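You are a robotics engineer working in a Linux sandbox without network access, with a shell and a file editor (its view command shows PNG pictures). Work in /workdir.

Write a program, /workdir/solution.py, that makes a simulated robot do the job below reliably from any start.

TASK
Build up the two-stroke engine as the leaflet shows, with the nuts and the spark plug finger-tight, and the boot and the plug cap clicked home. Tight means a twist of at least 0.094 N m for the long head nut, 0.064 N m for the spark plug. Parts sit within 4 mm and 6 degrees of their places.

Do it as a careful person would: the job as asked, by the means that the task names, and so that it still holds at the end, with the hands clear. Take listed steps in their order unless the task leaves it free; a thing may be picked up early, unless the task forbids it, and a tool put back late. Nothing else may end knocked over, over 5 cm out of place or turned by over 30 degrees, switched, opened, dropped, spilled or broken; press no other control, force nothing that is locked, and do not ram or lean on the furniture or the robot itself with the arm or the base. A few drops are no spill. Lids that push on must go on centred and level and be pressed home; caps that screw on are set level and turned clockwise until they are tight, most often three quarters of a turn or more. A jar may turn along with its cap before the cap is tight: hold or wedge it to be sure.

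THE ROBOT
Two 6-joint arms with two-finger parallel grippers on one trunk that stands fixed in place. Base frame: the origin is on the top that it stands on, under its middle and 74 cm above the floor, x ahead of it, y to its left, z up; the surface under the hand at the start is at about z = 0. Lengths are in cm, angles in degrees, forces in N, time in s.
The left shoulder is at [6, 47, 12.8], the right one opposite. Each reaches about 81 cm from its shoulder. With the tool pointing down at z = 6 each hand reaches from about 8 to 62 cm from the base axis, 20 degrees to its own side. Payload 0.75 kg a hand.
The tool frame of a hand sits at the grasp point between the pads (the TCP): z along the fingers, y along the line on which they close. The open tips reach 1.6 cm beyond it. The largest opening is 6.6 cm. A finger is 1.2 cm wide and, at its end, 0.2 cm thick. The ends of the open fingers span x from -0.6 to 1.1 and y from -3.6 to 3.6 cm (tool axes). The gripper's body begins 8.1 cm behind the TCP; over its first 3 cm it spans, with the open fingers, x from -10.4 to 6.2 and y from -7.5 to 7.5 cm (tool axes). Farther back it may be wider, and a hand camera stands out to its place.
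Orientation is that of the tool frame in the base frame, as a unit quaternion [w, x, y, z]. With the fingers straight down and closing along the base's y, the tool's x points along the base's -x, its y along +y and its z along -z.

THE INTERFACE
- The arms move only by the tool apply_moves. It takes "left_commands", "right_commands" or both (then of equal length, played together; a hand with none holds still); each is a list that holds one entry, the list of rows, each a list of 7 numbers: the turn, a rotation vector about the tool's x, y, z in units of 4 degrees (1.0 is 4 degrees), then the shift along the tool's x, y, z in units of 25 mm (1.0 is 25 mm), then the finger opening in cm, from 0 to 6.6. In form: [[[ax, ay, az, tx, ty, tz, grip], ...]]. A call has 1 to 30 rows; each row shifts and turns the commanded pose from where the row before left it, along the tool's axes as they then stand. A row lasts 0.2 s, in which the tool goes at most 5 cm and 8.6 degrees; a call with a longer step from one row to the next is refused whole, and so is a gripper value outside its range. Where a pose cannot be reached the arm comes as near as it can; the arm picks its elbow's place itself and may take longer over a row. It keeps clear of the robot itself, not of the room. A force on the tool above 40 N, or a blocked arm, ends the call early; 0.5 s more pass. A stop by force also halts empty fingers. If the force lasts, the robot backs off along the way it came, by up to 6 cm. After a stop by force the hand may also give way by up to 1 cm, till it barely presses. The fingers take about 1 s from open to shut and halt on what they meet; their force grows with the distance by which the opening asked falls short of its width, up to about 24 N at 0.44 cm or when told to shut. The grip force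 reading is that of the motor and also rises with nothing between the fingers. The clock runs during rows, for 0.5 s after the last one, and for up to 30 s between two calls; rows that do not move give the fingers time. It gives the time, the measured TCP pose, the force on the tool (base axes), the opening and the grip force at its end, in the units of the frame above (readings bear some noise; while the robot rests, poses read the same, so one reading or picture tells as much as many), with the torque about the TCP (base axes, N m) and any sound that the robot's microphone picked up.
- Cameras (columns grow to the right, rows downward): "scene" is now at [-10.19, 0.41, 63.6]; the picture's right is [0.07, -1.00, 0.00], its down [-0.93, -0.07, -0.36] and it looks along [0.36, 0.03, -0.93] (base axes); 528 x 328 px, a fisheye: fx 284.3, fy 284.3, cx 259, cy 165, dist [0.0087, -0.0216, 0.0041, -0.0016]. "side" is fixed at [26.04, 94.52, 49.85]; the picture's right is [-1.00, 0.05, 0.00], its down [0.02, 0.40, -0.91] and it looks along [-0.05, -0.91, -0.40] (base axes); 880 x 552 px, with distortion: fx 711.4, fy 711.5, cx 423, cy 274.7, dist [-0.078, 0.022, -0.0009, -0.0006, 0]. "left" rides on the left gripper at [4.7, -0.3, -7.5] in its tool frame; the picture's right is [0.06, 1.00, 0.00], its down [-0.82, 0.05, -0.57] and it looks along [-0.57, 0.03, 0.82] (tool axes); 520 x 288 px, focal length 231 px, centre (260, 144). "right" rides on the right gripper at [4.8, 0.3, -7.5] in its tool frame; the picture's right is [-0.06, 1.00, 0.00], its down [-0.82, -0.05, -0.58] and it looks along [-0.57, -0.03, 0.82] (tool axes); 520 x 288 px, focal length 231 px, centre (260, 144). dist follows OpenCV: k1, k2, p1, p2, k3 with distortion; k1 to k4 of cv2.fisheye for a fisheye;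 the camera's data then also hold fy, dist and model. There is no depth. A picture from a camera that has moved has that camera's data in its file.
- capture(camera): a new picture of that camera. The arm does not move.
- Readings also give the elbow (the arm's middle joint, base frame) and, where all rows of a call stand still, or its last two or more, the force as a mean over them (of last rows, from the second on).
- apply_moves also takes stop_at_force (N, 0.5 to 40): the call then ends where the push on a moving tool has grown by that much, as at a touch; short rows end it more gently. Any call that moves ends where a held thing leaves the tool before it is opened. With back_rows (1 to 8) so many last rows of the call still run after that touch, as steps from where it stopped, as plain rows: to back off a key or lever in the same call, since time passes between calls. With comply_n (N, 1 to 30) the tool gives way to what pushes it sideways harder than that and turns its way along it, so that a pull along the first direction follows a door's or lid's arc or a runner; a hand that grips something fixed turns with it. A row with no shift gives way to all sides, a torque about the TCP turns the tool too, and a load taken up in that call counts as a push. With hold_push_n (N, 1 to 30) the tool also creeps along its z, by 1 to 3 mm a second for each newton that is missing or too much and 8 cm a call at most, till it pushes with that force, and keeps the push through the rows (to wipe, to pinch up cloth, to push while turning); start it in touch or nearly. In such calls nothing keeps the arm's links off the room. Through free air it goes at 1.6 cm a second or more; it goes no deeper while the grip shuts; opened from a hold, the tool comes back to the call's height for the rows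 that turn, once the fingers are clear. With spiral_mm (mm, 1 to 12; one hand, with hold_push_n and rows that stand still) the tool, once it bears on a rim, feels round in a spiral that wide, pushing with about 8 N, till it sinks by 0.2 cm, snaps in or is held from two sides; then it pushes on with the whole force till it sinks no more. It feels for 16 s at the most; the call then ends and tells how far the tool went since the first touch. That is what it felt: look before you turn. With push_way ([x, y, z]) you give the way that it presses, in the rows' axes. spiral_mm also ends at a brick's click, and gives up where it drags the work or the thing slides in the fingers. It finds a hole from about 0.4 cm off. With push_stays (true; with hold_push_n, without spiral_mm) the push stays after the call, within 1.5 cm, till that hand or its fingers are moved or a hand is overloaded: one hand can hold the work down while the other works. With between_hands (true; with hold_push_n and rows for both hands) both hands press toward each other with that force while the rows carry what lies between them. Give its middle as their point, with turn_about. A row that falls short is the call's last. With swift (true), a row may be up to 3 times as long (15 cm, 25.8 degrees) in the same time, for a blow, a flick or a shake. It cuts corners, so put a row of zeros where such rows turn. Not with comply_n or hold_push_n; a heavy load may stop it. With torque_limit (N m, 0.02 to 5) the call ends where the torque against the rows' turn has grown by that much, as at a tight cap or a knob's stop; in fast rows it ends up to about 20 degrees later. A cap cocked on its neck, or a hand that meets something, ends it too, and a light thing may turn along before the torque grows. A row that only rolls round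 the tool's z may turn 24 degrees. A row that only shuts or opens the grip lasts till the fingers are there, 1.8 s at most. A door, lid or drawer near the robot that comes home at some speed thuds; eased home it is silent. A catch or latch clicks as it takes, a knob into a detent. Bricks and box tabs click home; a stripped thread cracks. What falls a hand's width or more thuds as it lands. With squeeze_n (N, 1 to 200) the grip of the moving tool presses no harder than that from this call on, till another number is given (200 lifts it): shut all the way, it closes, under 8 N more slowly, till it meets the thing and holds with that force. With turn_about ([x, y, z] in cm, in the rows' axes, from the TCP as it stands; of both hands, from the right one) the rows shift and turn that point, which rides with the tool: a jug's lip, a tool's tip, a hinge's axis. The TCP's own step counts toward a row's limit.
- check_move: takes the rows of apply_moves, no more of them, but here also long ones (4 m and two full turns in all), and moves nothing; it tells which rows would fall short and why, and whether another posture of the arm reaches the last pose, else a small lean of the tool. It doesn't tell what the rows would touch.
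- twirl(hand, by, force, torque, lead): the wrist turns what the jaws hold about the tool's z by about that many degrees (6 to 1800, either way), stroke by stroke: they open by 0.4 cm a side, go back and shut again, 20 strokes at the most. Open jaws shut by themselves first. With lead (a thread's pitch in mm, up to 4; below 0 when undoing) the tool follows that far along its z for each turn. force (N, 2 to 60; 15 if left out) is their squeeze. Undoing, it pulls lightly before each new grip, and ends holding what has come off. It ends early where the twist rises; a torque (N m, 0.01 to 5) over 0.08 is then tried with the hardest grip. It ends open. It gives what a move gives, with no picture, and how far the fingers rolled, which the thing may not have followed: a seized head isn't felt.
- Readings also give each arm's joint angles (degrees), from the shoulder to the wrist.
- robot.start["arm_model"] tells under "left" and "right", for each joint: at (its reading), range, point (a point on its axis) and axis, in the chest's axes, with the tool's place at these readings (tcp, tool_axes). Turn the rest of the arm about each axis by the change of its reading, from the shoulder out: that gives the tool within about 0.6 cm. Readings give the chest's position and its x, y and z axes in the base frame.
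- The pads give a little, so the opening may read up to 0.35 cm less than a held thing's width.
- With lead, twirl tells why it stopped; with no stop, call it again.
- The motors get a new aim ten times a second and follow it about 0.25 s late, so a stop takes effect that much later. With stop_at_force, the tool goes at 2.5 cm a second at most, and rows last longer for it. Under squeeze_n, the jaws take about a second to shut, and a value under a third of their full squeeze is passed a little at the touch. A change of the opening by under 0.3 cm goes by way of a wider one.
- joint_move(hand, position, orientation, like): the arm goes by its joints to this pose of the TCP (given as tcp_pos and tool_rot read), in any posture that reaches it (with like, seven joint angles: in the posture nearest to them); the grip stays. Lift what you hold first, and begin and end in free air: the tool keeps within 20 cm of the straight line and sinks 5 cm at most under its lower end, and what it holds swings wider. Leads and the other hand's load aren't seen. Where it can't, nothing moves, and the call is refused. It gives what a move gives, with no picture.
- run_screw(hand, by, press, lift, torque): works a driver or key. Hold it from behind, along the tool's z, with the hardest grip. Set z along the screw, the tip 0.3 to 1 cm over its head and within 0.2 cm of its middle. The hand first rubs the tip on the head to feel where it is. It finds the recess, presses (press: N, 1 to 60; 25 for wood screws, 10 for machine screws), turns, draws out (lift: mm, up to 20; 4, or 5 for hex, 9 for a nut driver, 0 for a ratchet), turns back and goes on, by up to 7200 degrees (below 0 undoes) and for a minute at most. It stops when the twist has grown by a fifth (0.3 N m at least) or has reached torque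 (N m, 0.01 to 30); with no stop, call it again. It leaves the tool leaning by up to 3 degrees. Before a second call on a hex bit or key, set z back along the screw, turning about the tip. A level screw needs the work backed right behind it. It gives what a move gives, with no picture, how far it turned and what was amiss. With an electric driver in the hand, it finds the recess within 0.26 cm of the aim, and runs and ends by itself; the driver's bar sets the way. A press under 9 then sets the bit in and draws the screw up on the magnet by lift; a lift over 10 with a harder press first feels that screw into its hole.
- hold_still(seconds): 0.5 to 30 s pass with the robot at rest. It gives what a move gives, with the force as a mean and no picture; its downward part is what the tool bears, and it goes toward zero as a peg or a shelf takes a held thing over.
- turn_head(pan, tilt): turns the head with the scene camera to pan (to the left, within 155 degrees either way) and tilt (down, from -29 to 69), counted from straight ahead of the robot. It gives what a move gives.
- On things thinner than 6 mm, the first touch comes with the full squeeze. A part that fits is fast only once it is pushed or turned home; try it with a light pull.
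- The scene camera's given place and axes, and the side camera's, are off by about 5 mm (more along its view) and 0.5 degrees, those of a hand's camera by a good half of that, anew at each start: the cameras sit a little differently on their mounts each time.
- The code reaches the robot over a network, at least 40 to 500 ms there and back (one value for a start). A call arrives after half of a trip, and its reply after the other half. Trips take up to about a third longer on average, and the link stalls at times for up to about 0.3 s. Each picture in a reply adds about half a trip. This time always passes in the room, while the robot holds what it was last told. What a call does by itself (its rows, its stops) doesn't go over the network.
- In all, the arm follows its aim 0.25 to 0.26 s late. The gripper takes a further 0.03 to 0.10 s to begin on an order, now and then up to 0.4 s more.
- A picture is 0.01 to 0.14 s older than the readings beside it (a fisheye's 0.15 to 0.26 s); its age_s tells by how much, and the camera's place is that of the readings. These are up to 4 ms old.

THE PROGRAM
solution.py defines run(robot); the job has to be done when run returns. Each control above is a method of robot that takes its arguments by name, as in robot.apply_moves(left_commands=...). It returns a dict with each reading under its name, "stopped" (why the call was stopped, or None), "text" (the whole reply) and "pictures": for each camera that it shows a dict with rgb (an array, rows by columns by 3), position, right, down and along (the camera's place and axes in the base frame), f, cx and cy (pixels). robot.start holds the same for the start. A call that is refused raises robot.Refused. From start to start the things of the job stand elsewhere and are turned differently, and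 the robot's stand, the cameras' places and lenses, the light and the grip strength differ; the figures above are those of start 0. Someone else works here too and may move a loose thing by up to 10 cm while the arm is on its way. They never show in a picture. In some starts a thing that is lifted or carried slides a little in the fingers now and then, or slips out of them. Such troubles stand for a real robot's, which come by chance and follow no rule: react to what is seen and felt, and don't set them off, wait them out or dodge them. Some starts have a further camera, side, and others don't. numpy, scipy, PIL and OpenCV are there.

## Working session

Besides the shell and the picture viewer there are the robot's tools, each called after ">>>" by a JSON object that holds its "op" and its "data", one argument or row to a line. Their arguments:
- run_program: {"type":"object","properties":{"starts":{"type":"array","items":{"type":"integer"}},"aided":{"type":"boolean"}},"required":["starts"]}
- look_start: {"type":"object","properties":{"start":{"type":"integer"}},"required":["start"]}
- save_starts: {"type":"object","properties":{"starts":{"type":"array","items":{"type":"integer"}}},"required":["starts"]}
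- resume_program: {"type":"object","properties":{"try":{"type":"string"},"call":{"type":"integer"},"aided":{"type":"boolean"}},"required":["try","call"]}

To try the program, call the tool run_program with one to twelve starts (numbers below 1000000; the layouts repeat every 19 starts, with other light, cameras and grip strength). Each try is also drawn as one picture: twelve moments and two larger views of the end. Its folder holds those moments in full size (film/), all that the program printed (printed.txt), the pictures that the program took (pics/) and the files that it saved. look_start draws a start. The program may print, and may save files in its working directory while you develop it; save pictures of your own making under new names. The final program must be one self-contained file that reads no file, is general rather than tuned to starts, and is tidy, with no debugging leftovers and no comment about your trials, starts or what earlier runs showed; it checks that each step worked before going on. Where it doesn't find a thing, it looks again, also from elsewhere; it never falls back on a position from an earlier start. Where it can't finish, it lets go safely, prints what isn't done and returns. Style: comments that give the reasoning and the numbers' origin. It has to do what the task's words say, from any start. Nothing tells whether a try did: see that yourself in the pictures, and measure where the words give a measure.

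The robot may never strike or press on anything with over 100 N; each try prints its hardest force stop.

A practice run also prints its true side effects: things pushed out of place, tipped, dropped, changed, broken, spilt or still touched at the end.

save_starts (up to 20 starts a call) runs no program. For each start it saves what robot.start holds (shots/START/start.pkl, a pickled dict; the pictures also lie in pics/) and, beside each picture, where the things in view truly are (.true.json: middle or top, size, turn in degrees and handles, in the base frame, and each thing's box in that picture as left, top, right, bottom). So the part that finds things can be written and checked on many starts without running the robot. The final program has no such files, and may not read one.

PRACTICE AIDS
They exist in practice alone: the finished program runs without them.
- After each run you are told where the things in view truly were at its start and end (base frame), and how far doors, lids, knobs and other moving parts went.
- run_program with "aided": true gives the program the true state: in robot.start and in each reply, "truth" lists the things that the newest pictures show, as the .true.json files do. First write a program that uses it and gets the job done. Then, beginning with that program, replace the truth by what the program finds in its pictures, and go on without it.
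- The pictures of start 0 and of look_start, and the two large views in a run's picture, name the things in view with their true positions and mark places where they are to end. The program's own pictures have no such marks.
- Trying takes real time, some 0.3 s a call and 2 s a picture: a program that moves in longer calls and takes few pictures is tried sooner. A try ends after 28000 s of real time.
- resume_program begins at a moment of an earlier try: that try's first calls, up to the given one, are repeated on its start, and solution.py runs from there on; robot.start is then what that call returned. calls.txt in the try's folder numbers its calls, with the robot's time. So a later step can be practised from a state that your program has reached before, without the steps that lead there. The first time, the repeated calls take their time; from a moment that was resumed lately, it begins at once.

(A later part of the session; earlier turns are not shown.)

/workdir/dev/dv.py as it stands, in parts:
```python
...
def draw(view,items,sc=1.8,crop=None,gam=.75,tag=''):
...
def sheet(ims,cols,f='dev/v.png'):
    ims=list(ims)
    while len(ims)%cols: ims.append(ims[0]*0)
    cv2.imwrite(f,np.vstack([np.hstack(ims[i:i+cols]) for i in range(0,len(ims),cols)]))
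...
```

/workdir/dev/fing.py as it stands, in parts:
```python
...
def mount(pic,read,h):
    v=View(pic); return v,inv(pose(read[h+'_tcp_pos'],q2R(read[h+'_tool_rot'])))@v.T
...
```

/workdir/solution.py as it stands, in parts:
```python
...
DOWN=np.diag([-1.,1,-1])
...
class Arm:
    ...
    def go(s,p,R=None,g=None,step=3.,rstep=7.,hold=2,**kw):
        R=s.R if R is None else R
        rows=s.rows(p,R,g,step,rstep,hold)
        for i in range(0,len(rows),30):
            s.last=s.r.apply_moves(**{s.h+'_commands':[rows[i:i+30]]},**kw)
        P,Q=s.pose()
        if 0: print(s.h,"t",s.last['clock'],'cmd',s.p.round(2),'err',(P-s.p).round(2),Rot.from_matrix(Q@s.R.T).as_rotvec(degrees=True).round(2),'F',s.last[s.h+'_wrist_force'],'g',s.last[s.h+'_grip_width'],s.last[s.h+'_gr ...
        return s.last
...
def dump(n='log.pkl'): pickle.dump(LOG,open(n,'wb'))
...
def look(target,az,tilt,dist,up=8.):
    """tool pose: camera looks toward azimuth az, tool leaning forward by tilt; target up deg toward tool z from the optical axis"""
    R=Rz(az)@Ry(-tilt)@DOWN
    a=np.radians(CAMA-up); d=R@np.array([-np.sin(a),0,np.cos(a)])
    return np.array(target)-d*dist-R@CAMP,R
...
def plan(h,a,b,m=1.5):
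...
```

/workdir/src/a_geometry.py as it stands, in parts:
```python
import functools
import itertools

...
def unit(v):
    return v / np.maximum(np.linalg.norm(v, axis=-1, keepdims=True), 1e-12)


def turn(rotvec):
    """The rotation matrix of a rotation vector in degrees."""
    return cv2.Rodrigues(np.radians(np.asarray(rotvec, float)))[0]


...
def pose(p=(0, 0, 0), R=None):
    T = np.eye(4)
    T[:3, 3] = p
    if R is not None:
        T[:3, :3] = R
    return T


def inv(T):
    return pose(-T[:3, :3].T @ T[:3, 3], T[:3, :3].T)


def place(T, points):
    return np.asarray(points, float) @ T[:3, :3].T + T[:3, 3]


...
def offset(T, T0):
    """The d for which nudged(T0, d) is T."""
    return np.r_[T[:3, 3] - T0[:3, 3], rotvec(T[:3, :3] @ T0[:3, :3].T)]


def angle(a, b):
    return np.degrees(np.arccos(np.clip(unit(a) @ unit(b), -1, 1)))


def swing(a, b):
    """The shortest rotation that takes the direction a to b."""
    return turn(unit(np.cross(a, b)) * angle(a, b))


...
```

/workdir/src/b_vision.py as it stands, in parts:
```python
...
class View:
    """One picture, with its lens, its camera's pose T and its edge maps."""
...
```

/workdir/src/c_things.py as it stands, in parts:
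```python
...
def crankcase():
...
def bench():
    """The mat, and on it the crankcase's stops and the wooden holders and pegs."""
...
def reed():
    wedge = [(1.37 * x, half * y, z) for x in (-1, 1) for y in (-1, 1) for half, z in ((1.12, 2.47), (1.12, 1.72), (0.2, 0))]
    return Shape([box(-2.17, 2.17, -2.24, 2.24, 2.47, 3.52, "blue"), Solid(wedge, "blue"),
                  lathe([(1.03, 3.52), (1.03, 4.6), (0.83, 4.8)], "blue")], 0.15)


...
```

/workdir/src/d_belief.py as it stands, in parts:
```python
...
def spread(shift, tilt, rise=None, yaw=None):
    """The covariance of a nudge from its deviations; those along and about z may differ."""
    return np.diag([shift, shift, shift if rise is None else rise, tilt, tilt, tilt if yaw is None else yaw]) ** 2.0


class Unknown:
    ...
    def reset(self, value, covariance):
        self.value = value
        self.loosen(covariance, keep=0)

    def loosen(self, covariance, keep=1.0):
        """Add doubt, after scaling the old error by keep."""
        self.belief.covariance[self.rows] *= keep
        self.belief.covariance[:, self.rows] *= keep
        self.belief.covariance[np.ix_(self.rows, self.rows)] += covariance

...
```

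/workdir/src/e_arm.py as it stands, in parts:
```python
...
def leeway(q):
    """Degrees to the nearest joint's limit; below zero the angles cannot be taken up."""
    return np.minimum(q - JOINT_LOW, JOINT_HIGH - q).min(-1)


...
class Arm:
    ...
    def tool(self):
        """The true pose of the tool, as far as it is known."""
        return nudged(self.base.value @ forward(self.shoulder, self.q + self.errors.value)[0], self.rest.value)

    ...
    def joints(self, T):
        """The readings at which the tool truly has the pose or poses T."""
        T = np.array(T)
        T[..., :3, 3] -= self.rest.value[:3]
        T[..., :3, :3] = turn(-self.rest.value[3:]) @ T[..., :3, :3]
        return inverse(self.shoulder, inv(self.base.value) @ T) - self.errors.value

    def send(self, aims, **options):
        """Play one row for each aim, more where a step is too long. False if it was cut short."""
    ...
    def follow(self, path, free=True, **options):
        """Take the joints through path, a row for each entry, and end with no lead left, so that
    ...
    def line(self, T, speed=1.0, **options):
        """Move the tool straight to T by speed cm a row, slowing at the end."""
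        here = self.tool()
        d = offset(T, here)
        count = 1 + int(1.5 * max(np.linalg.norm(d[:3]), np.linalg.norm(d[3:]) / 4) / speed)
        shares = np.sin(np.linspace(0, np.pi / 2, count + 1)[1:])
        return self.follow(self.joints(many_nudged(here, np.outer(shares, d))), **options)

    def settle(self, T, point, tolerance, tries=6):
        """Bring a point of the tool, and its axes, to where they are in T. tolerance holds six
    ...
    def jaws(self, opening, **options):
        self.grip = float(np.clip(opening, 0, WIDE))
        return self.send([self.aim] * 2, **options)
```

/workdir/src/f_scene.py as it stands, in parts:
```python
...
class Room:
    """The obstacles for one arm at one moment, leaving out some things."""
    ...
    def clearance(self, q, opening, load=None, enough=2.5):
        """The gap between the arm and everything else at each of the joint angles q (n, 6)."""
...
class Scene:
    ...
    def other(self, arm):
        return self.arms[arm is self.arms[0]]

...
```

```bash
cd /workdir
cat > dev/harness.py <<'E'

# ---------------- development harness ----------------
import pickle, time, io, os
np.set_printoptions(suppress=True,linewidth=200,precision=2)
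def _named():
    N={'CRANKCASE':CRANKCASE,'BENCH':BENCH,'LEAFLET':LEAFLET,'F-1':FINGERS[-1],'F1':FINGERS[1],'MAST':MAST,'ARM_BASE':ARM_BASE}; N.update(SHAPES)
    N.update({'class '+k:v for k,v in globals().items() if isinstance(v,type) and v.__module__==Scene.__module__ and k not in('Spy',)})
    N.update({'kind '+k:v for k,v in globals().get('KINDS',{}).items()})
    return N
def save(obj,f):
    ids={id(v):k for k,v in _named().items()}
    class P(pickle.Pickler):
        def persistent_id(s,o): return 'robot' if isinstance(o,Spy) else ids.get(id(o))
    with open(f,'wb') as h: P(h,2).dump(obj)
def load(f,robot=None):
    N=_named(); N['robot']=robot
    class U(pickle.Unpickler):
        def persistent_load(s,k): return N[k]
    return U(open(f,'rb')).load()
class Spy:
    def __init__(s,r): s.r=r; s.start=r.start; s.Refused=r.Refused; s.n=0; s.clock=0; s.truth=None; s.t0=time.time(); s.log=open('replies.txt','w')
    def __getattr__(s,k):
        f=getattr(s.r,k)
        def g(**a):
            s.n+=1; r=f(**a); s.clock=r.get('clock',s.clock); s.truth=r.get('truth',s.truth); s.last=r
            if k!='capture':
                side=[h for h in('left','right') if h+'_commands' in a or a.get('hand')==h]
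                lines=[l for l in r['text'].split('\n') if not l.startswith(('left_','right_','chest','head pan','clock','truth')) or any(l.startswith(h) for h in side)]
                s.log.write(f'{s.n} {k} t={s.clock} '+' | '.join(lines)[:900]+'\n'); s.log.flush()
                odd=[l for l in lines if not l.startswith(('left_','right_'))]
                if odd: print(f'   [{s.n}]',' | '.join(odd)[:260])
            return r
        return g
SPY=[None]; NPIC=[0]
def say(*a): print(f'[{SPY[0].n} {SPY[0].clock:.0f}s]',*a,flush=True)
_study=Scene.study
def _study2(self,view,arm,*a,**k):
    if SPY[0] is None: return _study(self,view,arm,*a,**k)
    os.makedirs('dbg',exist_ok=True); n=SPY[0].n; save((self,arm,a,k,{x:view.__dict__[x] for x in('rgb','f','centre','fisheye','T')}),f'dbg/pre{n}.pkl')
    _study(self,view,arm,*a,**k)
    C=inv(view.T); save(dict(items=[(t.shape,C@t.T) for t in self.things]+view.fingers,scores={t.name:s for t,s in view.scores.items() if s is not None},truth=SPY[0].truth),f'dbg/post{n}.pkl')
Scene.study=_study2
def checkpoint(obj,label): save(obj,f'ck_{label}.pkl'); say('checkpoint',label)
def true_of(name,near=None):
    T=[t for t in SPY[0].truth or [] if name in t['name']]
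    if near is not None: T=sorted(T,key=lambda t:np.linalg.norm(np.array(t['centre'])-near))[:1]
    return [(t['centre'],t['yaw'],t['tilt']) for t in T]
E
cat > dev/mk.sh <<'E'
#!/bin/bash
# mk.sh experiment.py : development build
cd /workdir; cat src/[a-z]_*.py dev/harness.py "$@" > solution.py; python -m py_compile solution.py && wc -l solution.py
E
chmod +x dev/mk.sh
cat > dev/show.py <<'E'
# show.py run n1,n2,.. [scale cols x0 y0 x1 y1] ; prefix n with r for the raw picture
exec(open('dev/dv.py').read()); exec(open('dev/harness.py').read())
def view_of(d):
    T=d['T']; p=dict(rgb=d['rgb'],f=d['f'][0],fy=d['f'][1],cx=d['centre'][0]+.5,cy=d['centre'][1]+.5,position=T[:3,3],right=T[:3,0],down=T[:3,1],along=T[:3,2])
    if d['fisheye'] is not None: p.update(model='fisheye',dist=d['fisheye'])
    return View(p)
if __name__=='__main__' and len(sys.argv)>2:
    run=sys.argv[1]; sc=float(sys.argv[3]) if len(sys.argv)>3 else 1.3; cols=int(sys.argv[4]) if len(sys.argv)>4 else 3; crop=list(map(int,sys.argv[5:9])) or None
    have=sorted(int(f.split('post')[1][:-4]) for f in glob.glob(f'runs/{run}/dbg/post*')); idx=[]
    for t in sys.argv[2].split(','):
        raw=t[0]=='r'; t=t.lstrip('r'); a,b=(t.split('-')*2)[:2]; idx+=[(n,raw) for n in have if int(a)<=n<=int(b)]
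    ims=[]
    for n,raw in idx:
        v=view_of(load(f'runs/{run}/dbg/pre{n}.pkl')[4]); d=load(f'runs/{run}/dbg/post{n}.pkl')
        ims.append(draw(v,[] if raw else d['items'],sc,crop or (0,0,520,288),tag=str(n)))
        if not raw: print(n,{k:round(s,2) for k,s in d['scores'].items() })
    sheet(ims,cols)
E
cat > src/h_hands.py <<'E'


# ======================================================================================
# Taking hold of a part and bringing it to a place.
# ======================================================================================

class Trouble(Exception):
    """A step did not work."""


@dataclass
class Kind:
    """How a part is gripped and mated. A grip is the height of the pinch on the part's axis, the
    part's width there and the directions (degrees about its z) in which the jaws may close."""
    grips: list
    turns: object    # the turns about its axis under which it looks the same
    entry: float     # how far above its seat it first meets what it goes onto
    play: float      # how far it may then be off sideways


ROUND, HEX, TWO_WAYS = range(0, 360, 15), range(0, 360, 60), (0, 180)
KINDS = {"reed block": Kind([(2.95, 4.34, TWO_WAYS), (2.95, 4.48, (90, 270))], TWO_WAYS, 2.5, 0.15),
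         "boot": Kind([(1.9, 3.2, ROUND)], ROUND, 1.3, 0.1),
         "green gasket": Kind([(0.08, 5.8, TWO_WAYS)], TWO_WAYS, 10.85, 0.11),
         "barrel": Kind([(5.3, 5.8, TWO_WAYS)], (0,), 10.65, 0.07),
         "copper gasket": Kind([(0.08, 5.8, TWO_WAYS)], TWO_WAYS, 4.05, 0.11),
         "head": Kind([(0.85, 5.75, TWO_WAYS)], TWO_WAYS, 3.85, 0.07),
         "washer": Kind([(0.14, 1.49, ROUND)], ROUND, 1.05, 0.045),
         "nut": Kind([(1.3, 1.29, range(30, 360, 60))], HEX, 0.75, 0.045),
         "spark plug": Kind([(2.2, 1.58, range(30, 360, 60))], HEX, 1.1, 0.08),
         "plug cap": Kind([(3.2, 1.84, ROUND)], ROUND, 3.5, 0.08)}
PINCH = np.array([0.38, 0, 1.2])    # the middle of the pads' tips, in the tool's frame


def grip_pose(height, closing, lean):
    """The tool in a part's frame. With a lean of 30 degrees the camera looks along the part's axis."""
    return pose(height * Z, turn((closing - 90) * Z) @ turn(lean * Y) @ DOWN) @ pose(-PINCH)


def raised(T, height):
    return pose(height * Z) @ T


def backed(T, distance):
    """The tool drawn back half upward and half along its fingers."""
    return pose(distance * unit(Z - T[:3, 2])) @ T


@dataclass
class Plan:
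    arm: Arm
    grip: np.ndarray     # the tool in the part's frame
    width: float
    opening: float
    turn: float          # which of the part's like turns it gets at the goal


def plan_move(scene, part, goal, entry):
    """The best grip that an arm can take on the part where it lies and keep as far as goal."""
    kind, options = KINDS[part.name], []
    grips = [(grip_pose(height, closing, lean), width, lean) for height, width, ways in kind.grips
             for closing in ways for lean in range(-60, 61, 5)]
    G, leans = np.array([g[0] for g in grips]), np.array([g[2] for g in grips])
    for arm in scene.arms:
        picks = part.T @ G
        at_pick = np.minimum(leeway(arm.joints(picks)), leeway(arm.joints([backed(T, 4) for T in picks])))
        for yaw in kind.turns:
            ends = goal @ pose(R=turn(yaw * Z)) @ G
            room = np.min([at_pick, *(leeway(arm.joints(raised(ends, h))) for h in (0, entry + 1.5))], 0)
            cost = np.abs(leans - 25) / 10 + 8 / np.clip(room, 0.1, 20)
            options += [(cost[i], arm, i, yaw) for i in np.nonzero(room > 1)[0]]
    rooms = {arm: Room(scene, arm, [part]) for arm in scene.arms}
    own = {arm: Room(scene, arm) for arm in scene.arms}

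    @functools.cache
    def pick_gap(arm, i):
        T, width = part.T @ G[i], grips[i][1]
        q = arm.joints([backed(T, d) for d in (0, 1, 2, 4)] + [raised(T, 2), raised(T, 4)])
        return max((min(rooms[arm].clearance(q, opening, enough=0.6).min(), own[arm].clearance(q[:3], opening, enough=0.6).min() + 0.3), opening)
                   for opening in np.minimum([width + 1.0, width + 2.4], WIDE))
    best, least = None, np.inf
    for cost, arm, i, yaw in sorted(options, key=lambda option: option[0]):
        if cost >= least:
            break
        gap, opening = pick_gap(arm, i)
        if gap > 0.05 and cost + 8 * (0.6 - gap) < least:
            T = goal @ pose(R=turn(yaw * Z)) @ G[i]
            q = arm.joints([raised(T, h) for h in np.linspace(kind.let_go, entry + 1.5, 5)])
            gap = min(gap, rooms[arm].clearance(q, min(grips[i][1] + 0.6, WIDE), enough=0.6).min() + 0.2)
            if gap > 0.05 and cost + 8 * (0.6 - gap) < least:
                best, least = Plan(arm, G[i], grips[i][1], opening, yaw), cost + 8 * (0.6 - gap)
    return best
E
sed -i 's/^import itertools$/import itertools\nfrom dataclasses import dataclass/' src/a_geometry.py
sed -i 's/^    play: float      # how far it may then be off sideways/    play: float      # how far it may then be off sideways\n    let_go: float = 0    # how far above its seat it may be let go/; s/TWO_WAYS, 10.85, 0.11)/TWO_WAYS, 10.85, 0.11, 3)/; s/TWO_WAYS, 4.05, 0.11)/TWO_WAYS, 4.05, 0.11, 1)/; s/ROUND, 1.05, 0.045)/ROUND, 1.05, 0.045, 0.6)/' src/h_hands.py
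cat > dev/common.py <<'E'
NAMES={'green base gasket':'green gasket','copper head gasket':'copper gasket','finned cylinder barrel':'barrel','cylinder head':'head','thick head washer':'washer','reed valve block':'reed block','long head nut':'nut','spark plug':'spark plug','red plug cap':'plug cap','rubber inlet boot':'boot'}
def from_truth(S,n):
    import json,glob
    T={}
    for f in glob.glob(f'/workdir/shots/{n}/pics/*.true.json'):
        for t in json.load(open(f))['things']: T[t['name'],tuple(t['centre'])]=t
    T=list(T.values()); g=[t for t in T if t['name'].startswith('green')][0]['centre']; E=pose((g[0]+6,g[1]-30,0))
    S.bench=S.add('bench',BENCH,E,spread(.1,.01,.01,.1)); S.crankcase=S.add('crankcase',CRANKCASE,E,spread(.1,.05,.02,.1))
    lx=[20.16,20.75,20.25,19.45,20.32,18.5,19.6,20.15,19.71,20.87,20.88,19.99,19.39,20.32,20.62,20.6,20.2,19.55,21.18]; ly=[-3.62,-1.67,-6.31,-4.3,0.01,7.27,-0.85,-2.06,-4.44,-2.21,-0.5,-8.46,2.89,-0.02,-2.01,3.53,-0.02,-1.57,-2.39]
    S.add('leaflet',LEAFLET,E@pose((lx[n],ly[n],0)),spread(.5,.1,.05,1))
    for i in range(4): S.add('washer',SHAPES['washer'],E@pose((-7.5,-17.5-5*i,1.8)),spread(.1,.5,.03,1))
    for t in T:
        if t['name'] in NAMES and 'washer' not in t['name']:
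            k=NAMES[t['name']]; sh=SHAPES[k]; R=turn((t['yaw']+90+(30 if k in('nut',) else 0))*Z)
            S.add(k,sh,pose(t['centre'],R)@pose(-sh.middle),spread(.1,.5+t['tilt'],.05+.02*t['tilt'],20 if k in('nut','spark plug') else 1))
def layout_of(robot):
    best=[]
    for n in range(19):
        s=pickle.load(open(f'/workdir/shots/{n}/start.pkl','rb')); best.append(np.abs(s['pictures']['scene']['rgb'].astype(int)-robot.start['pictures']['scene']['rgb']).mean())
    return int(np.argmin(best))
def looking(target,az,tilt,dist):
    R=turn(az*Z)@turn(-tilt*Y)@DOWN; a=np.radians(26); d=R@np.array([-np.sin(a),0,np.cos(a)])
    return pose(np.array(target)-d*dist-R@np.array([4.75,0,-7.5]),R)
def park(S,arm): return S.go(arm,arm.joints(pose((24,arm.shoulder[1]*1.05,30),DOWN)))
def calibrate(S):
    for arm in S.arms: park(S,arm)
    for arm in S.arms:
        c=place(S.bench.T,(0,0,8)); az=np.degrees(np.arctan2(*(c-arm.shoulder)[1::-1])); sg=np.sign(az)
        for k,(da,tilt,dist) in enumerate(((0,10,34),(35,0,32),(-35,10,30),(-140,-25,32),(10,35,26))):
            q=arm.joints(looking(c,az+sg*da,tilt,dist))
            if leeway(q)>0 and Room(S,arm).clearance(q[None],6.6,enough=5)[0]>2 and S.go(arm,q):
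                say('miss',q-arm.q,'sag',arm.sag,'fr',arm.friction); v=S.look(arm,fingers=True); say({t.name:round(s,2) for t,s in v.scores.items() if s is not None and t.shape.radius>6})
            else: say('skip',k,q)
        say(arm.errors.value,arm.base.value[:3,3],arm.mount.value[:3,3]); park(S,arm)
    S.margin=1.5
def pick(S,part,plan):
    arm=plan.arm; arm.jaws(plan.opening)
    if not S.go(arm,arm.joints(backed(part.T@plan.grip,4))): raise Trouble('no way')
    for d in (4,1.8):
        if d<4: arm.line(backed(part.T@plan.grip,d))
        v=S.look(arm,[part]); say('hover',d,part.name,v.scores.get(part),part.middle,true_of(part.name.split()[-1] if 'gasket' not in part.name and 'plug' not in part.name and 'reed' not in part.name else part.name.split()[0] if 'cap' not in part.name else 'cap',part.middle),np.sqrt(np.diag(part.covariance)))
    arm.line(part.T@plan.grip,.5); say('line miss',offset(part.T@plan.grip@pose(PINCH),arm.tool()@pose(PINCH)))
    say('settled',arm.settle(part.T@plan.grip,PINCH,(.04,.04,.06,.7,.7,.7)))
    arm.jaws(0); arm.send([arm.aim]*3); say('width',arm.width,arm.reply[arm.side+'_grasp_force'],'of',plan.width)
    T=inv(arm.tool())@part.T; F=T@plan.grip@pose(PINCH); R=swing(F[:3,1],Y)
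    T=pose(F[:3,3]*(1,0,1),R)@pose(-F[:3,3])@T
    part.reset(T,np.diag([.08,.03,.08,.8,1.5,.8])**2); part.hand=arm; arm.load=part
    arm.line(raised(arm.tool(),3),.5); v=S.look(arm); say('in hand',v.scores.get(part),offset(part.value@plan.grip@pose(PINCH),T@plan.grip@pose(PINCH)),np.sqrt(np.diag(part.covariance)))
def find(S,name): return [t for t in S.things if t.name==name and not t.built_in][0]
def release(S,arm,part,T,opening):
    arm.jaws(opening); arm.send([arm.aim]*2); part.hand=arm.load=None; part.reset(T,spread(.06,.5,.05,1.)); part.built_in=True
    arm.line(backed(arm.tool(),4),.7); arm.jaws(WIDE) if Room(S,arm).clearance(arm.q[None],WIDE)[0]>.3 else 0
    v=S.look(arm,[part]); say('released',v.scores.get(part),offset(part.T,T),[(t['name'],t['centre'],t['yaw'],t['tilt']) for t in SPY[0].truth or [] if np.linalg.norm(t['centre']-part.middle)<1.5])
def align(S,part,plan,seat,heights=(1.5,.35,.35)):
    arm,kind=plan.arm,KINDS[part.name]; goal=lambda h:raised(seat()@pose(R=turn(plan.turn*Z)),h)@inv(part.value)
    if not S.go(arm,arm.joints(goal(kind.entry+heights[0])),3): raise Trouble('no way')
    tol=(kind.play/3,kind.play/3,.1,.5,.5,.4 if len(kind.turns)<3 else 3)
    for i,h in enumerate(heights):
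        if i:
            if i==1: arm.line(goal(kind.entry+h),.5)
            e=arm.settle(goal(kind.entry+h),part.value[:3,3],tol); say('settled',e)
        part.loosen(spread(.02,.3)); v=S.look(arm); say('above',h,v.scores.get(part),v.scores.get(S.crankcase),offset(goal(kind.entry+h)@part.value,part.T),[(t['centre'],t['yaw'],t['tilt']) for t in SPY[0].truth or [] if np.linalg.norm(t['centre']-part.middle)<1.5],part.middle)
    say('settled',arm.settle(goal(kind.entry+h),part.value[:3,3],tol))
    return goal
def lower(S,part,arm,goal,heights,speed=.25,stop=.3,look=False):
    for h in heights:
        ok=arm.line(goal(h),speed,free=False); e=offset(part.T,goal(h)@part.value); say('down',round(h,2),e,'lead',arm.aim-arm.q,'F',arm.force,arm.torque,'w',arm.width)
        if look: part.loosen(spread(.05,1)); v=S.look(arm); say('   seen',v.scores.get(part),offset(part.T,goal(0)@part.value))
        if not ok or e[2]>stop: return False
    return True
E
cat > dev/x1.py <<'E'
def run(robot):
    robot=SPY[0]=Spy(robot); n=layout_of(robot); S=Scene(robot); from_truth(S,n); calibrate(S); checkpoint(S,'cal')
    E=lambda:S.crankcase.T
    for name,seat in (('reed block',lambda:E()@pose(np.array(INLET)-2.47*Z)),('boot',lambda:reed.T@pose(3.52*Z)),('green gasket',lambda:E()@pose(DECK*Z)),('barrel',lambda:E()@pose((DECK+.2)*Z))):
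        part=find(S,name); kind=KINDS[name]; t0=time.time(); plan=plan_move(S,part,seat(),kind.entry)
        if name=='reed block': reed=part
        if plan is None: say('no plan',name); continue
        arm=plan.arm; say(name,arm.side,'lean',angle(plan.grip[:3,2],-Z),plan.grip[2,0],plan.opening,plan.turn,time.time()-t0); park(S,S.other(arm))
        pick(S,part,plan); goal=align(S,part,plan,seat); checkpoint((S,plan),name.split()[0])
        H={'reed block':[1.5,.6,.1,-.1,-.3],'boot':[1,.7,.4,.2,0,-.2,-.4,-.6],'green gasket':[10.6,10.2,9,7,5,3],'barrel':[10.4,10,9,7,5,4,3,1.5,.5,0,-.3]}[name]
        ok=lower(S,part,arm,goal,H,stop=.3 if name!='boot' else .7); part.loosen(spread(.1,2)); v=S.look(arm); say('seen',ok,v.scores.get(part),offset(part.T,seat()@pose(R=turn(plan.turn*Z))))
        arm.follow([arm.q],free=False)
        release(S,arm,part,seat()@pose(R=turn(plan.turn*Z)),min(WIDE,plan.width+1.2)); checkpoint(S,name.split()[0]+'_done')
E
cat > dev/t.py <<'E'
exec(open('dev/dv.py').read()); exec(open('dev/harness.py').read()); exec(open('dev/common.py').read())
for n in (2,5,12,8,9):
    class R: start=pickle.load(open(f'shots/{n}/start.pkl','rb'))
    S=Scene(R); from_truth(S,n); E=S.bench.T; print(n,E[:2,3])
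    for a in S.arms: a.q=a.joints(pose((24,a.shoulder[1]*1.05,30),DOWN))
    for name,seat in (('reed block',(0,8.4,6.1)),('boot',(0,8.4,9.62)),('green gasket',(0,0,11.2)),('barrel',(0,0,11.4)),('copper gasket',(0,0,18)),('head',(0,0,18.2)),('washer',(2.1,2.5,21)),('nut',(2.1,2.5,21.3)),('spark plug',(0,0,19.9)),('plug cap',(0,0,22.6))):
        try: part=find(S,name)
        except IndexError: continue
        t0=time.time(); plan=plan_move(S,part,E@pose(seat),KINDS[name].entry)
        print('  ',name,plan and (plan.arm.side,round(np.degrees(np.arcsin(plan.grip[2,0]))),plan.opening,plan.turn,plan.arm.joints(part.T@plan.grip).round(),plan.arm.joints(E@pose(seat,turn(plan.turn*Z))@plan.grip).round()),round(time.time()-t0,1))
        part.value=E@pose(seat); part.built_in=True
E
python dev/t.py | sed 's/np.float64//g; s/array//g'
```

```text
2 [19.5  1.5]
   reed block ('left', 20, (6.6), 180, ([-47.,  29.,  86.,  -3.,  85.,  -7.]), ([ -65.,   -0.,  118.,  -12.,   45., -148.])) 2.9
   boot ('left', 25, (5.6), 0, ([-49.,  18., 107., -21.,  71., -43.]), ([-80.,  -1., 115.,  24.,  52., 117.])) 0.4
   green gasket ('left', 20, (6.6), 180, ([-72.,  -5., 141.,   7.,  64.,  14.]), ([ -70.,   12.,   98.,   -8.,   52., -156.])) 0.2
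   barrel ('left', 5, (6.6), 0, ([-62.,  45.,  49.,   2.,  90.,  28.]), ([ -73.,   19.,   74.,   -2.,   82., -163.])) 0.1
   copper gasket ('left', 25, (6.6), 0, ([-18., -11., 150., -38.,  40., -79.]), ([ -70.,    6.,   94.,  -10.,   57., -156.])) 0.4
   head ('right', 25, (6.6), 180, ([ 26.,   8., 126.,  35.,  44.,  81.]), ([ 71.,  11.,  85.,   9.,  61., 158.])) 0.4
   washer ('right', 25, (3.8899999999999997), 30, ([ 95.,  11., 122., -27.,  60., -53.]), ([  82.,   28.,   55.,  -23.,   87., -114.])) 2.6
   nut ('left', 35, (2.29), 180, ([-90.,  13., 122.,  43.,  16., 122.]), ([ -56.,    6.,   89.,  -33.,   72., -109.])) 4.4
   spark plug ('right', 25, (3.98), 180, ([ 48.,  14., 113.,  31.,  42., 104.]), ([ 66.,  17.,  71.,  21.,  78., 124.])) 0.2
   plug cap ('right', 25, (4.24), 0, ([ 27.,  -3., 135.,  19.,  68.,  36.]), ([ 68.,  14.,  68.,  15.,  78., 143.])) 0.3
5 [29.5  6.5]
   reed block ('left', 25, (6.6), 180, ([-83., -14., 149.,  30.,  26., 124.]), ([ -44.,    1.,  118.,  -25.,   46., -119.])) 1.3
   boot ('left', 25, (5.6), 180, ([ -80.,   42.,   67.,  -18.,   51., -137.]), ([-42.,  19.,  88., -21.,  87., -54.])) 0.4
   green gasket ('left', 20, (6.6), 180, ([-46.,  -4., 139.,  16.,  60.,  34.]), ([ -54.,   12.,   97.,  -14.,   55., -138.])) 0.3
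   barrel ('left', 25, (6.6), 0, ([-22.,   3., 121., -31.,  50., -93.]), ([ -53.,    7.,   95.,  -17.,   59., -137.])) 0.1
   copper gasket ('left', 25, (6.6), 180, ([-34.,  13., 118.,  23.,  65.,  43.]), ([ -53.,    7.,   92.,  -17.,   61., -137.])) 0.2
   head ('right', 25, (6.6), 180, ([  7.,  22., 106.,  32.,  52.,  80.]), ([ 62.,  30.,  56.,  12.,  72., 151.])) 0.3
   washer ('left', 25, (3.8899999999999997), 0, ([-82.,  45.,  63.,  23.,  59., 119.]), ([-62.,   3.,  91.,  14.,  65., 144.])) 1.7
   nut ('right', -35, (3.69), 60, ([ 95.,   8., 131., -35.,  63., 139.]), ([67., 30., 52., -4., 64.,  7.])) 0.4
   spark plug ('right', 40, (3.98), 300, ([ 15.,  23., 105.,  42.,  69.,  55.]), ([ 54.,  34.,  49.,  37.,  81., 113.])) 0.2
   plug cap ('right', 35, (4.24), 195, ([37., 32., 86., 16., 94., 25.]), ([  72.,   23.,   57.,  -16.,   68., -151.])) 0.3
12 [29.5  1.5]
   reed block ('left', 25, (6.6), 0, ([-65.,  13., 115., -17.,  72., -33.]), ([ -50.,    7.,  110.,  -23.,   45., -126.])) 1.2
   boot ('left', 25, (5.6), 0, ([-39.,  -0., 135.,  21.,  64.,  37.]), ([-47.,  25.,  78., -22.,  89., -59.])) 0.4
   green gasket ('left', 20, (6.6), 180, ([-53.,   2., 131.,  13.,  63.,  29.]), ([ -58.,   20.,   86.,  -12.,   58., -143.])) 0.5
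   barrel ('left', 25, (6.6), 0, ([-26.,  18., 100., -29.,  56., -95.]), ([ -57.,   15.,   84.,  -15.,   61., -142.])) 0.1
   copper gasket ('left', 25, (6.6), 0, ([-12.,   5., 130., -35.,  45., -77.]), ([ -57.,   15.,   82.,  -15.,   63., -143.])) 0.3
   head ('right', 20, (6.6), 0, ([ 86.,  15., 116.,  -7.,  68., -14.]), ([ 60.,  23.,  66.,  10.,  74., 149.])) 0.4
   washer ('right', 25, (2.49), 120, ([ 77.,  15., 115., -27.,  61., -57.]), ([ 58.,  27.,  56.,  13.,  75., 148.])) 2.1
   nut ('right', 35, (3.69), 0, ([ 37.,   9., 128.,   5.,  78.,   5.]), ([ 52.,  34.,  45.,  32.,  87., 114.])) 0.1
   spark plug ('left', 20, (3.98), 240, ([-40.,  41.,  66., -21.,  72., -90.]), ([ -55.,   24.,   58.,  -18.,   89., -116.])) 0.3
   plug cap ('right', 25, (4.24), 0, ([  4.,  17., 108.,  13.,  77.,  26.]), ([ 59.,  21.,  57.,  13.,  80., 149.])) 0.3
8 [34.5  6.5]
   reed block ('left', 25, (6.6), 0, ([-61.,   3., 130.,   8.,  71.,  14.]), ([ -39.,    7.,  110.,  -26.,   50., -114.])) 1.1
   boot ('left', 25, (4.2), 195, ([-37.,  44.,  63., -26.,  70., -93.]), ([-38.,  26.,  77., -20.,  93., -52.])) 0.4
   green gasket ('left', 20, (6.6), 0, ([ -7.,  -8., 144., -29.,  45., -77.]), ([ -49.,   18.,   89.,  -15.,   59., -133.])) 0.3
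   barrel ('left', 25, (6.6), 0, ([-35.,   3., 121.,  23.,  36., 132.]), ([ -48.,   13.,   86.,  -19.,   63., -132.])) 0.1
   copper gasket ('left', 25, (6.6), 180, ([-30.,  19., 108.,  23.,  68.,  48.]), ([ -48.,   13.,   84.,  -18.,   65., -132.])) 0.3
   head ('right', 35, (6.6), 180, ([ -5.,  28., 100.,  35.,  70.,  52.]), ([ 55.,  29.,  60.,  22.,  62., 140.])) 0.3
   washer ('left', 25, (3.8899999999999997), 0, ([-78.,  52.,  48.,  24.,  69., 111.]), ([-59.,  11.,  81.,  18.,  71., 133.])) 1.8
   nut ('right', -40, (3.69), 180, ([ 45.,  26., 102., -43.,  68., 124.]), ([62., 31., 51., -1., 57.,  2.])) 0.1
   spark plug ('left', 25, (3.98), 240, ([-82.,  54.,  42.,  25.,  80.,  97.]), ([-65.,  18.,  69.,  23.,  82., 114.])) 0.1
   plug cap ('left', 25, (4.24), 0, ([ -85.,   55.,   40.,  -13.,   63., -148.]), ([-60.,  11.,  72.,  13.,  76., 149.])) 0.3
9 [34.5 -3.5]
   reed block ('left', 10, (6.6), 180, ([-35.,  48.,  50.,  -2.,  92., -12.]), ([ -53.,   26.,   78.,   -6.,   68., -141.])) 1.4
   boot ('right', 35, (5.6), 0, ([ 26.,  10., 126.,  48.,  50.,  65.]), ([  73.,   42.,   53.,  -34.,   76., -101.])) 3.8
   green gasket ('left', 30, (6.6), 0, ([-23.,  -2., 141., -48.,  38., -75.]), ([ -54.,   28.,   75.,  -21.,   54., -135.])) 0.3
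   barrel ('left', 35, (6.6), 0, ([-29.,  17., 106., -43.,  48., -91.]), ([ -53.,   24.,   73.,  -25.,   56., -134.])) 0.1
   copper gasket ('left', 25, (6.6), 0, ([-18.,  14., 117., -34.,  46., -85.]), ([ -55.,   30.,   58.,  -15.,   72., -143.])) 0.3
   head ('right', 25, (6.6), 0, ([ 46.,   7., 128.,  27.,  58.,  50.]), ([ 50.,  17.,  76.,  17.,  68., 136.])) 0.1
   washer ('right', 25, (3.8899999999999997), 210, ([ 38.,  17., 111.,  21.,  69.,  42.]), ([  64.,   27.,   57.,  -19.,   80., -131.])) 2.4
   nut ('right', 30, (3.69), 60, ([  83.,   38.,   76.,  -32.,   55., -102.]), ([  67.,   31.,   49.,  -27.,   88., -115.])) 0.2
   spark plug ('right', 25, (3.98), 0, ([-4., 29., 90., 19., 78., 43.]), ([  66.,   24.,   59.,  -23.,   86., -114.])) 0.1
   plug cap ('right', 25, (4.24), 285, ([ 27.,  32.,  83.,  24.,  50., 120.]), ([  62.,   17.,   64.,  -13.,   78., -148.])) 0.4
```

```bash
cd /workdir; ls -la . src dev runs; wc -l src/* dev/*.py
```

```text
.:
total 48
drwxr-xr-x  8 agent agent 4096 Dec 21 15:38 .
drwxr-xr-x 22 root  root  4096 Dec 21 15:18 ..
drwxr-xr-x  2 agent agent 4096 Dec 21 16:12 dev
drwxr-xr-x  2 agent agent 4096 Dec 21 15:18 pics
drwxr-xr-x  7 agent agent 4096 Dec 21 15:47 runs
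drwxr-xr-x 21 agent agent 4096 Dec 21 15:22 shots
-rw-r--r--  1 agent agent 9501 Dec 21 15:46 solution.py
drwxr-xr-x  2 agent agent 4096 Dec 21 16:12 src
drwxr-xr-x  3 agent agent 4096 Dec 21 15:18 start0

dev:
total 15844
drwxr-xr-x 2 agent agent    4096 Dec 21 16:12 .
drwxr-xr-x 8 agent agent    4096 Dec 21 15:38 ..
-rw-r--r-- 1 agent agent    1019 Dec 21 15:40 ba.py
-rw-r--r-- 1 agent agent   17485 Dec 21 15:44 ba0.pkl
-rw-r--r-- 1 agent agent    3514 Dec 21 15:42 ba2.py
-rw-r--r-- 1 agent agent    1525 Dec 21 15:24 cam.py
-rw-r--r-- 1 agent agent    5881 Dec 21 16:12 common.py
-rw-r--r-- 1 agent agent    1480 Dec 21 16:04 dv.py
-rw-r--r-- 1 agent agent     707 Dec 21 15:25 e1.py
-rw-r--r-- 1 agent agent    2130 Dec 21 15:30 e2.py
-rw-r--r-- 1 agent agent    2931 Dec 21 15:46 e3.py
-rw-r--r-- 1 agent agent   12889 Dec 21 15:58 fing.pkl
-rw-r--r-- 1 agent agent    3161 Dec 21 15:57 fing.py
-rw-r--r-- 1 agent agent    2753 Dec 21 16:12 harness.py
-rw-r--r-- 1 agent agent    6570 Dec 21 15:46 lib0.py
-rw-r--r-- 1 agent agent 3580909 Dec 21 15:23 m0.png
-rw-r--r-- 1 agent agent 3705694 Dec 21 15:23 m1.png
-rw-r--r-- 1 agent agent 4312751 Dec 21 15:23 m2.png
-rwxr-xr-x 1 agent agent     175 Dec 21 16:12 mk.sh
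-rw-r--r-- 1 agent agent    1348 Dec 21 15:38 model0.py
-rw-r--r-- 1 agent agent    4890 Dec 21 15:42 model1.py
-rw-r--r-- 1 agent agent     525 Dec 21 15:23 mont.py
-rw-r--r-- 1 agent agent    4577 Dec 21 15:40 p0.pkl
-rw-r--r-- 1 agent agent     813 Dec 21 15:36 sheet.py
-rw-r--r-- 1 agent agent    1200 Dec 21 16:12 show.py
-rw-r--r-- 1 agent agent    1043 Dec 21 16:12 t.py
-rw-r--r-- 1 agent agent     758 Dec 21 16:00 t2.py
-rw-r--r-- 1 agent agent     884 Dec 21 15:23 tab.py
-rw-r--r-- 1 agent agent 2953862 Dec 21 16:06 v.png
-rw-r--r-- 1 agent agent 1508172 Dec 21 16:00 v1.png
-rw-r--r-- 1 agent agent    1315 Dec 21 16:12 x1.py

runs:
total 28
drwxr-xr-x 7 agent agent 4096 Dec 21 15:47 .
drwxr-xr-x 8 agent agent 4096 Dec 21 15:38 ..
drwxr-xr-x 3 agent agent 4096 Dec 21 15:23 002_start1
drwxr-xr-x 4 agent agent 4096 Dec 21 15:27 003_start6
drwxr-xr-x 4 agent agent 4096 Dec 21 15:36 004_start0
drwxr-xr-x 4 agent agent 4096 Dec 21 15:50 005_start10
drwxr-xr-x 4 agent agent 4096 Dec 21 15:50 005_start13

src:
total 76
drwxr-xr-x 2 agent agent  4096 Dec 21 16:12 .
drwxr-xr-x 8 agent agent  4096 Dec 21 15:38 ..
-rw-r--r-- 1 agent agent  8476 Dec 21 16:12 a_geometry.py
-rw-r--r-- 1 agent agent  8946 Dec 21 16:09 b_vision.py
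-rw-r--r-- 1 agent agent  6535 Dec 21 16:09 c_things.py
-rw-r--r-- 1 agent agent  3727 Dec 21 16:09 d_belief.py
-rw-r--r-- 1 agent agent  9645 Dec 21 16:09 e_arm.py
-rw-r--r-- 1 agent agent 11257 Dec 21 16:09 f_scene.py
-rw-r--r-- 1 agent agent  4513 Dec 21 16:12 h_hands.py
  199 src/a_geometry.py
  176 src/b_vision.py
  112 src/c_things.py
   86 src/d_belief.py
  181 src/e_arm.py
  205 src/f_scene.py
   93 src/h_hands.py
   18 dev/ba.py
   59 dev/ba2.py
   30 dev/cam.py
   70 dev/common.py
   29 dev/dv.py
   16 dev/e1.py
   35 dev/e2.py
   46 dev/e3.py
   54 dev/fing.py
   47 dev/harness.py
  129 dev/lib0.py
   24 dev/model0.py
   56 dev/model1.py
   11 dev/mont.py
   15 dev/sheet.py
   17 dev/show.py
   11 dev/t.py
   11 dev/t2.py
   13 dev/tab.py
   13 dev/x1.py
 1756 total
```

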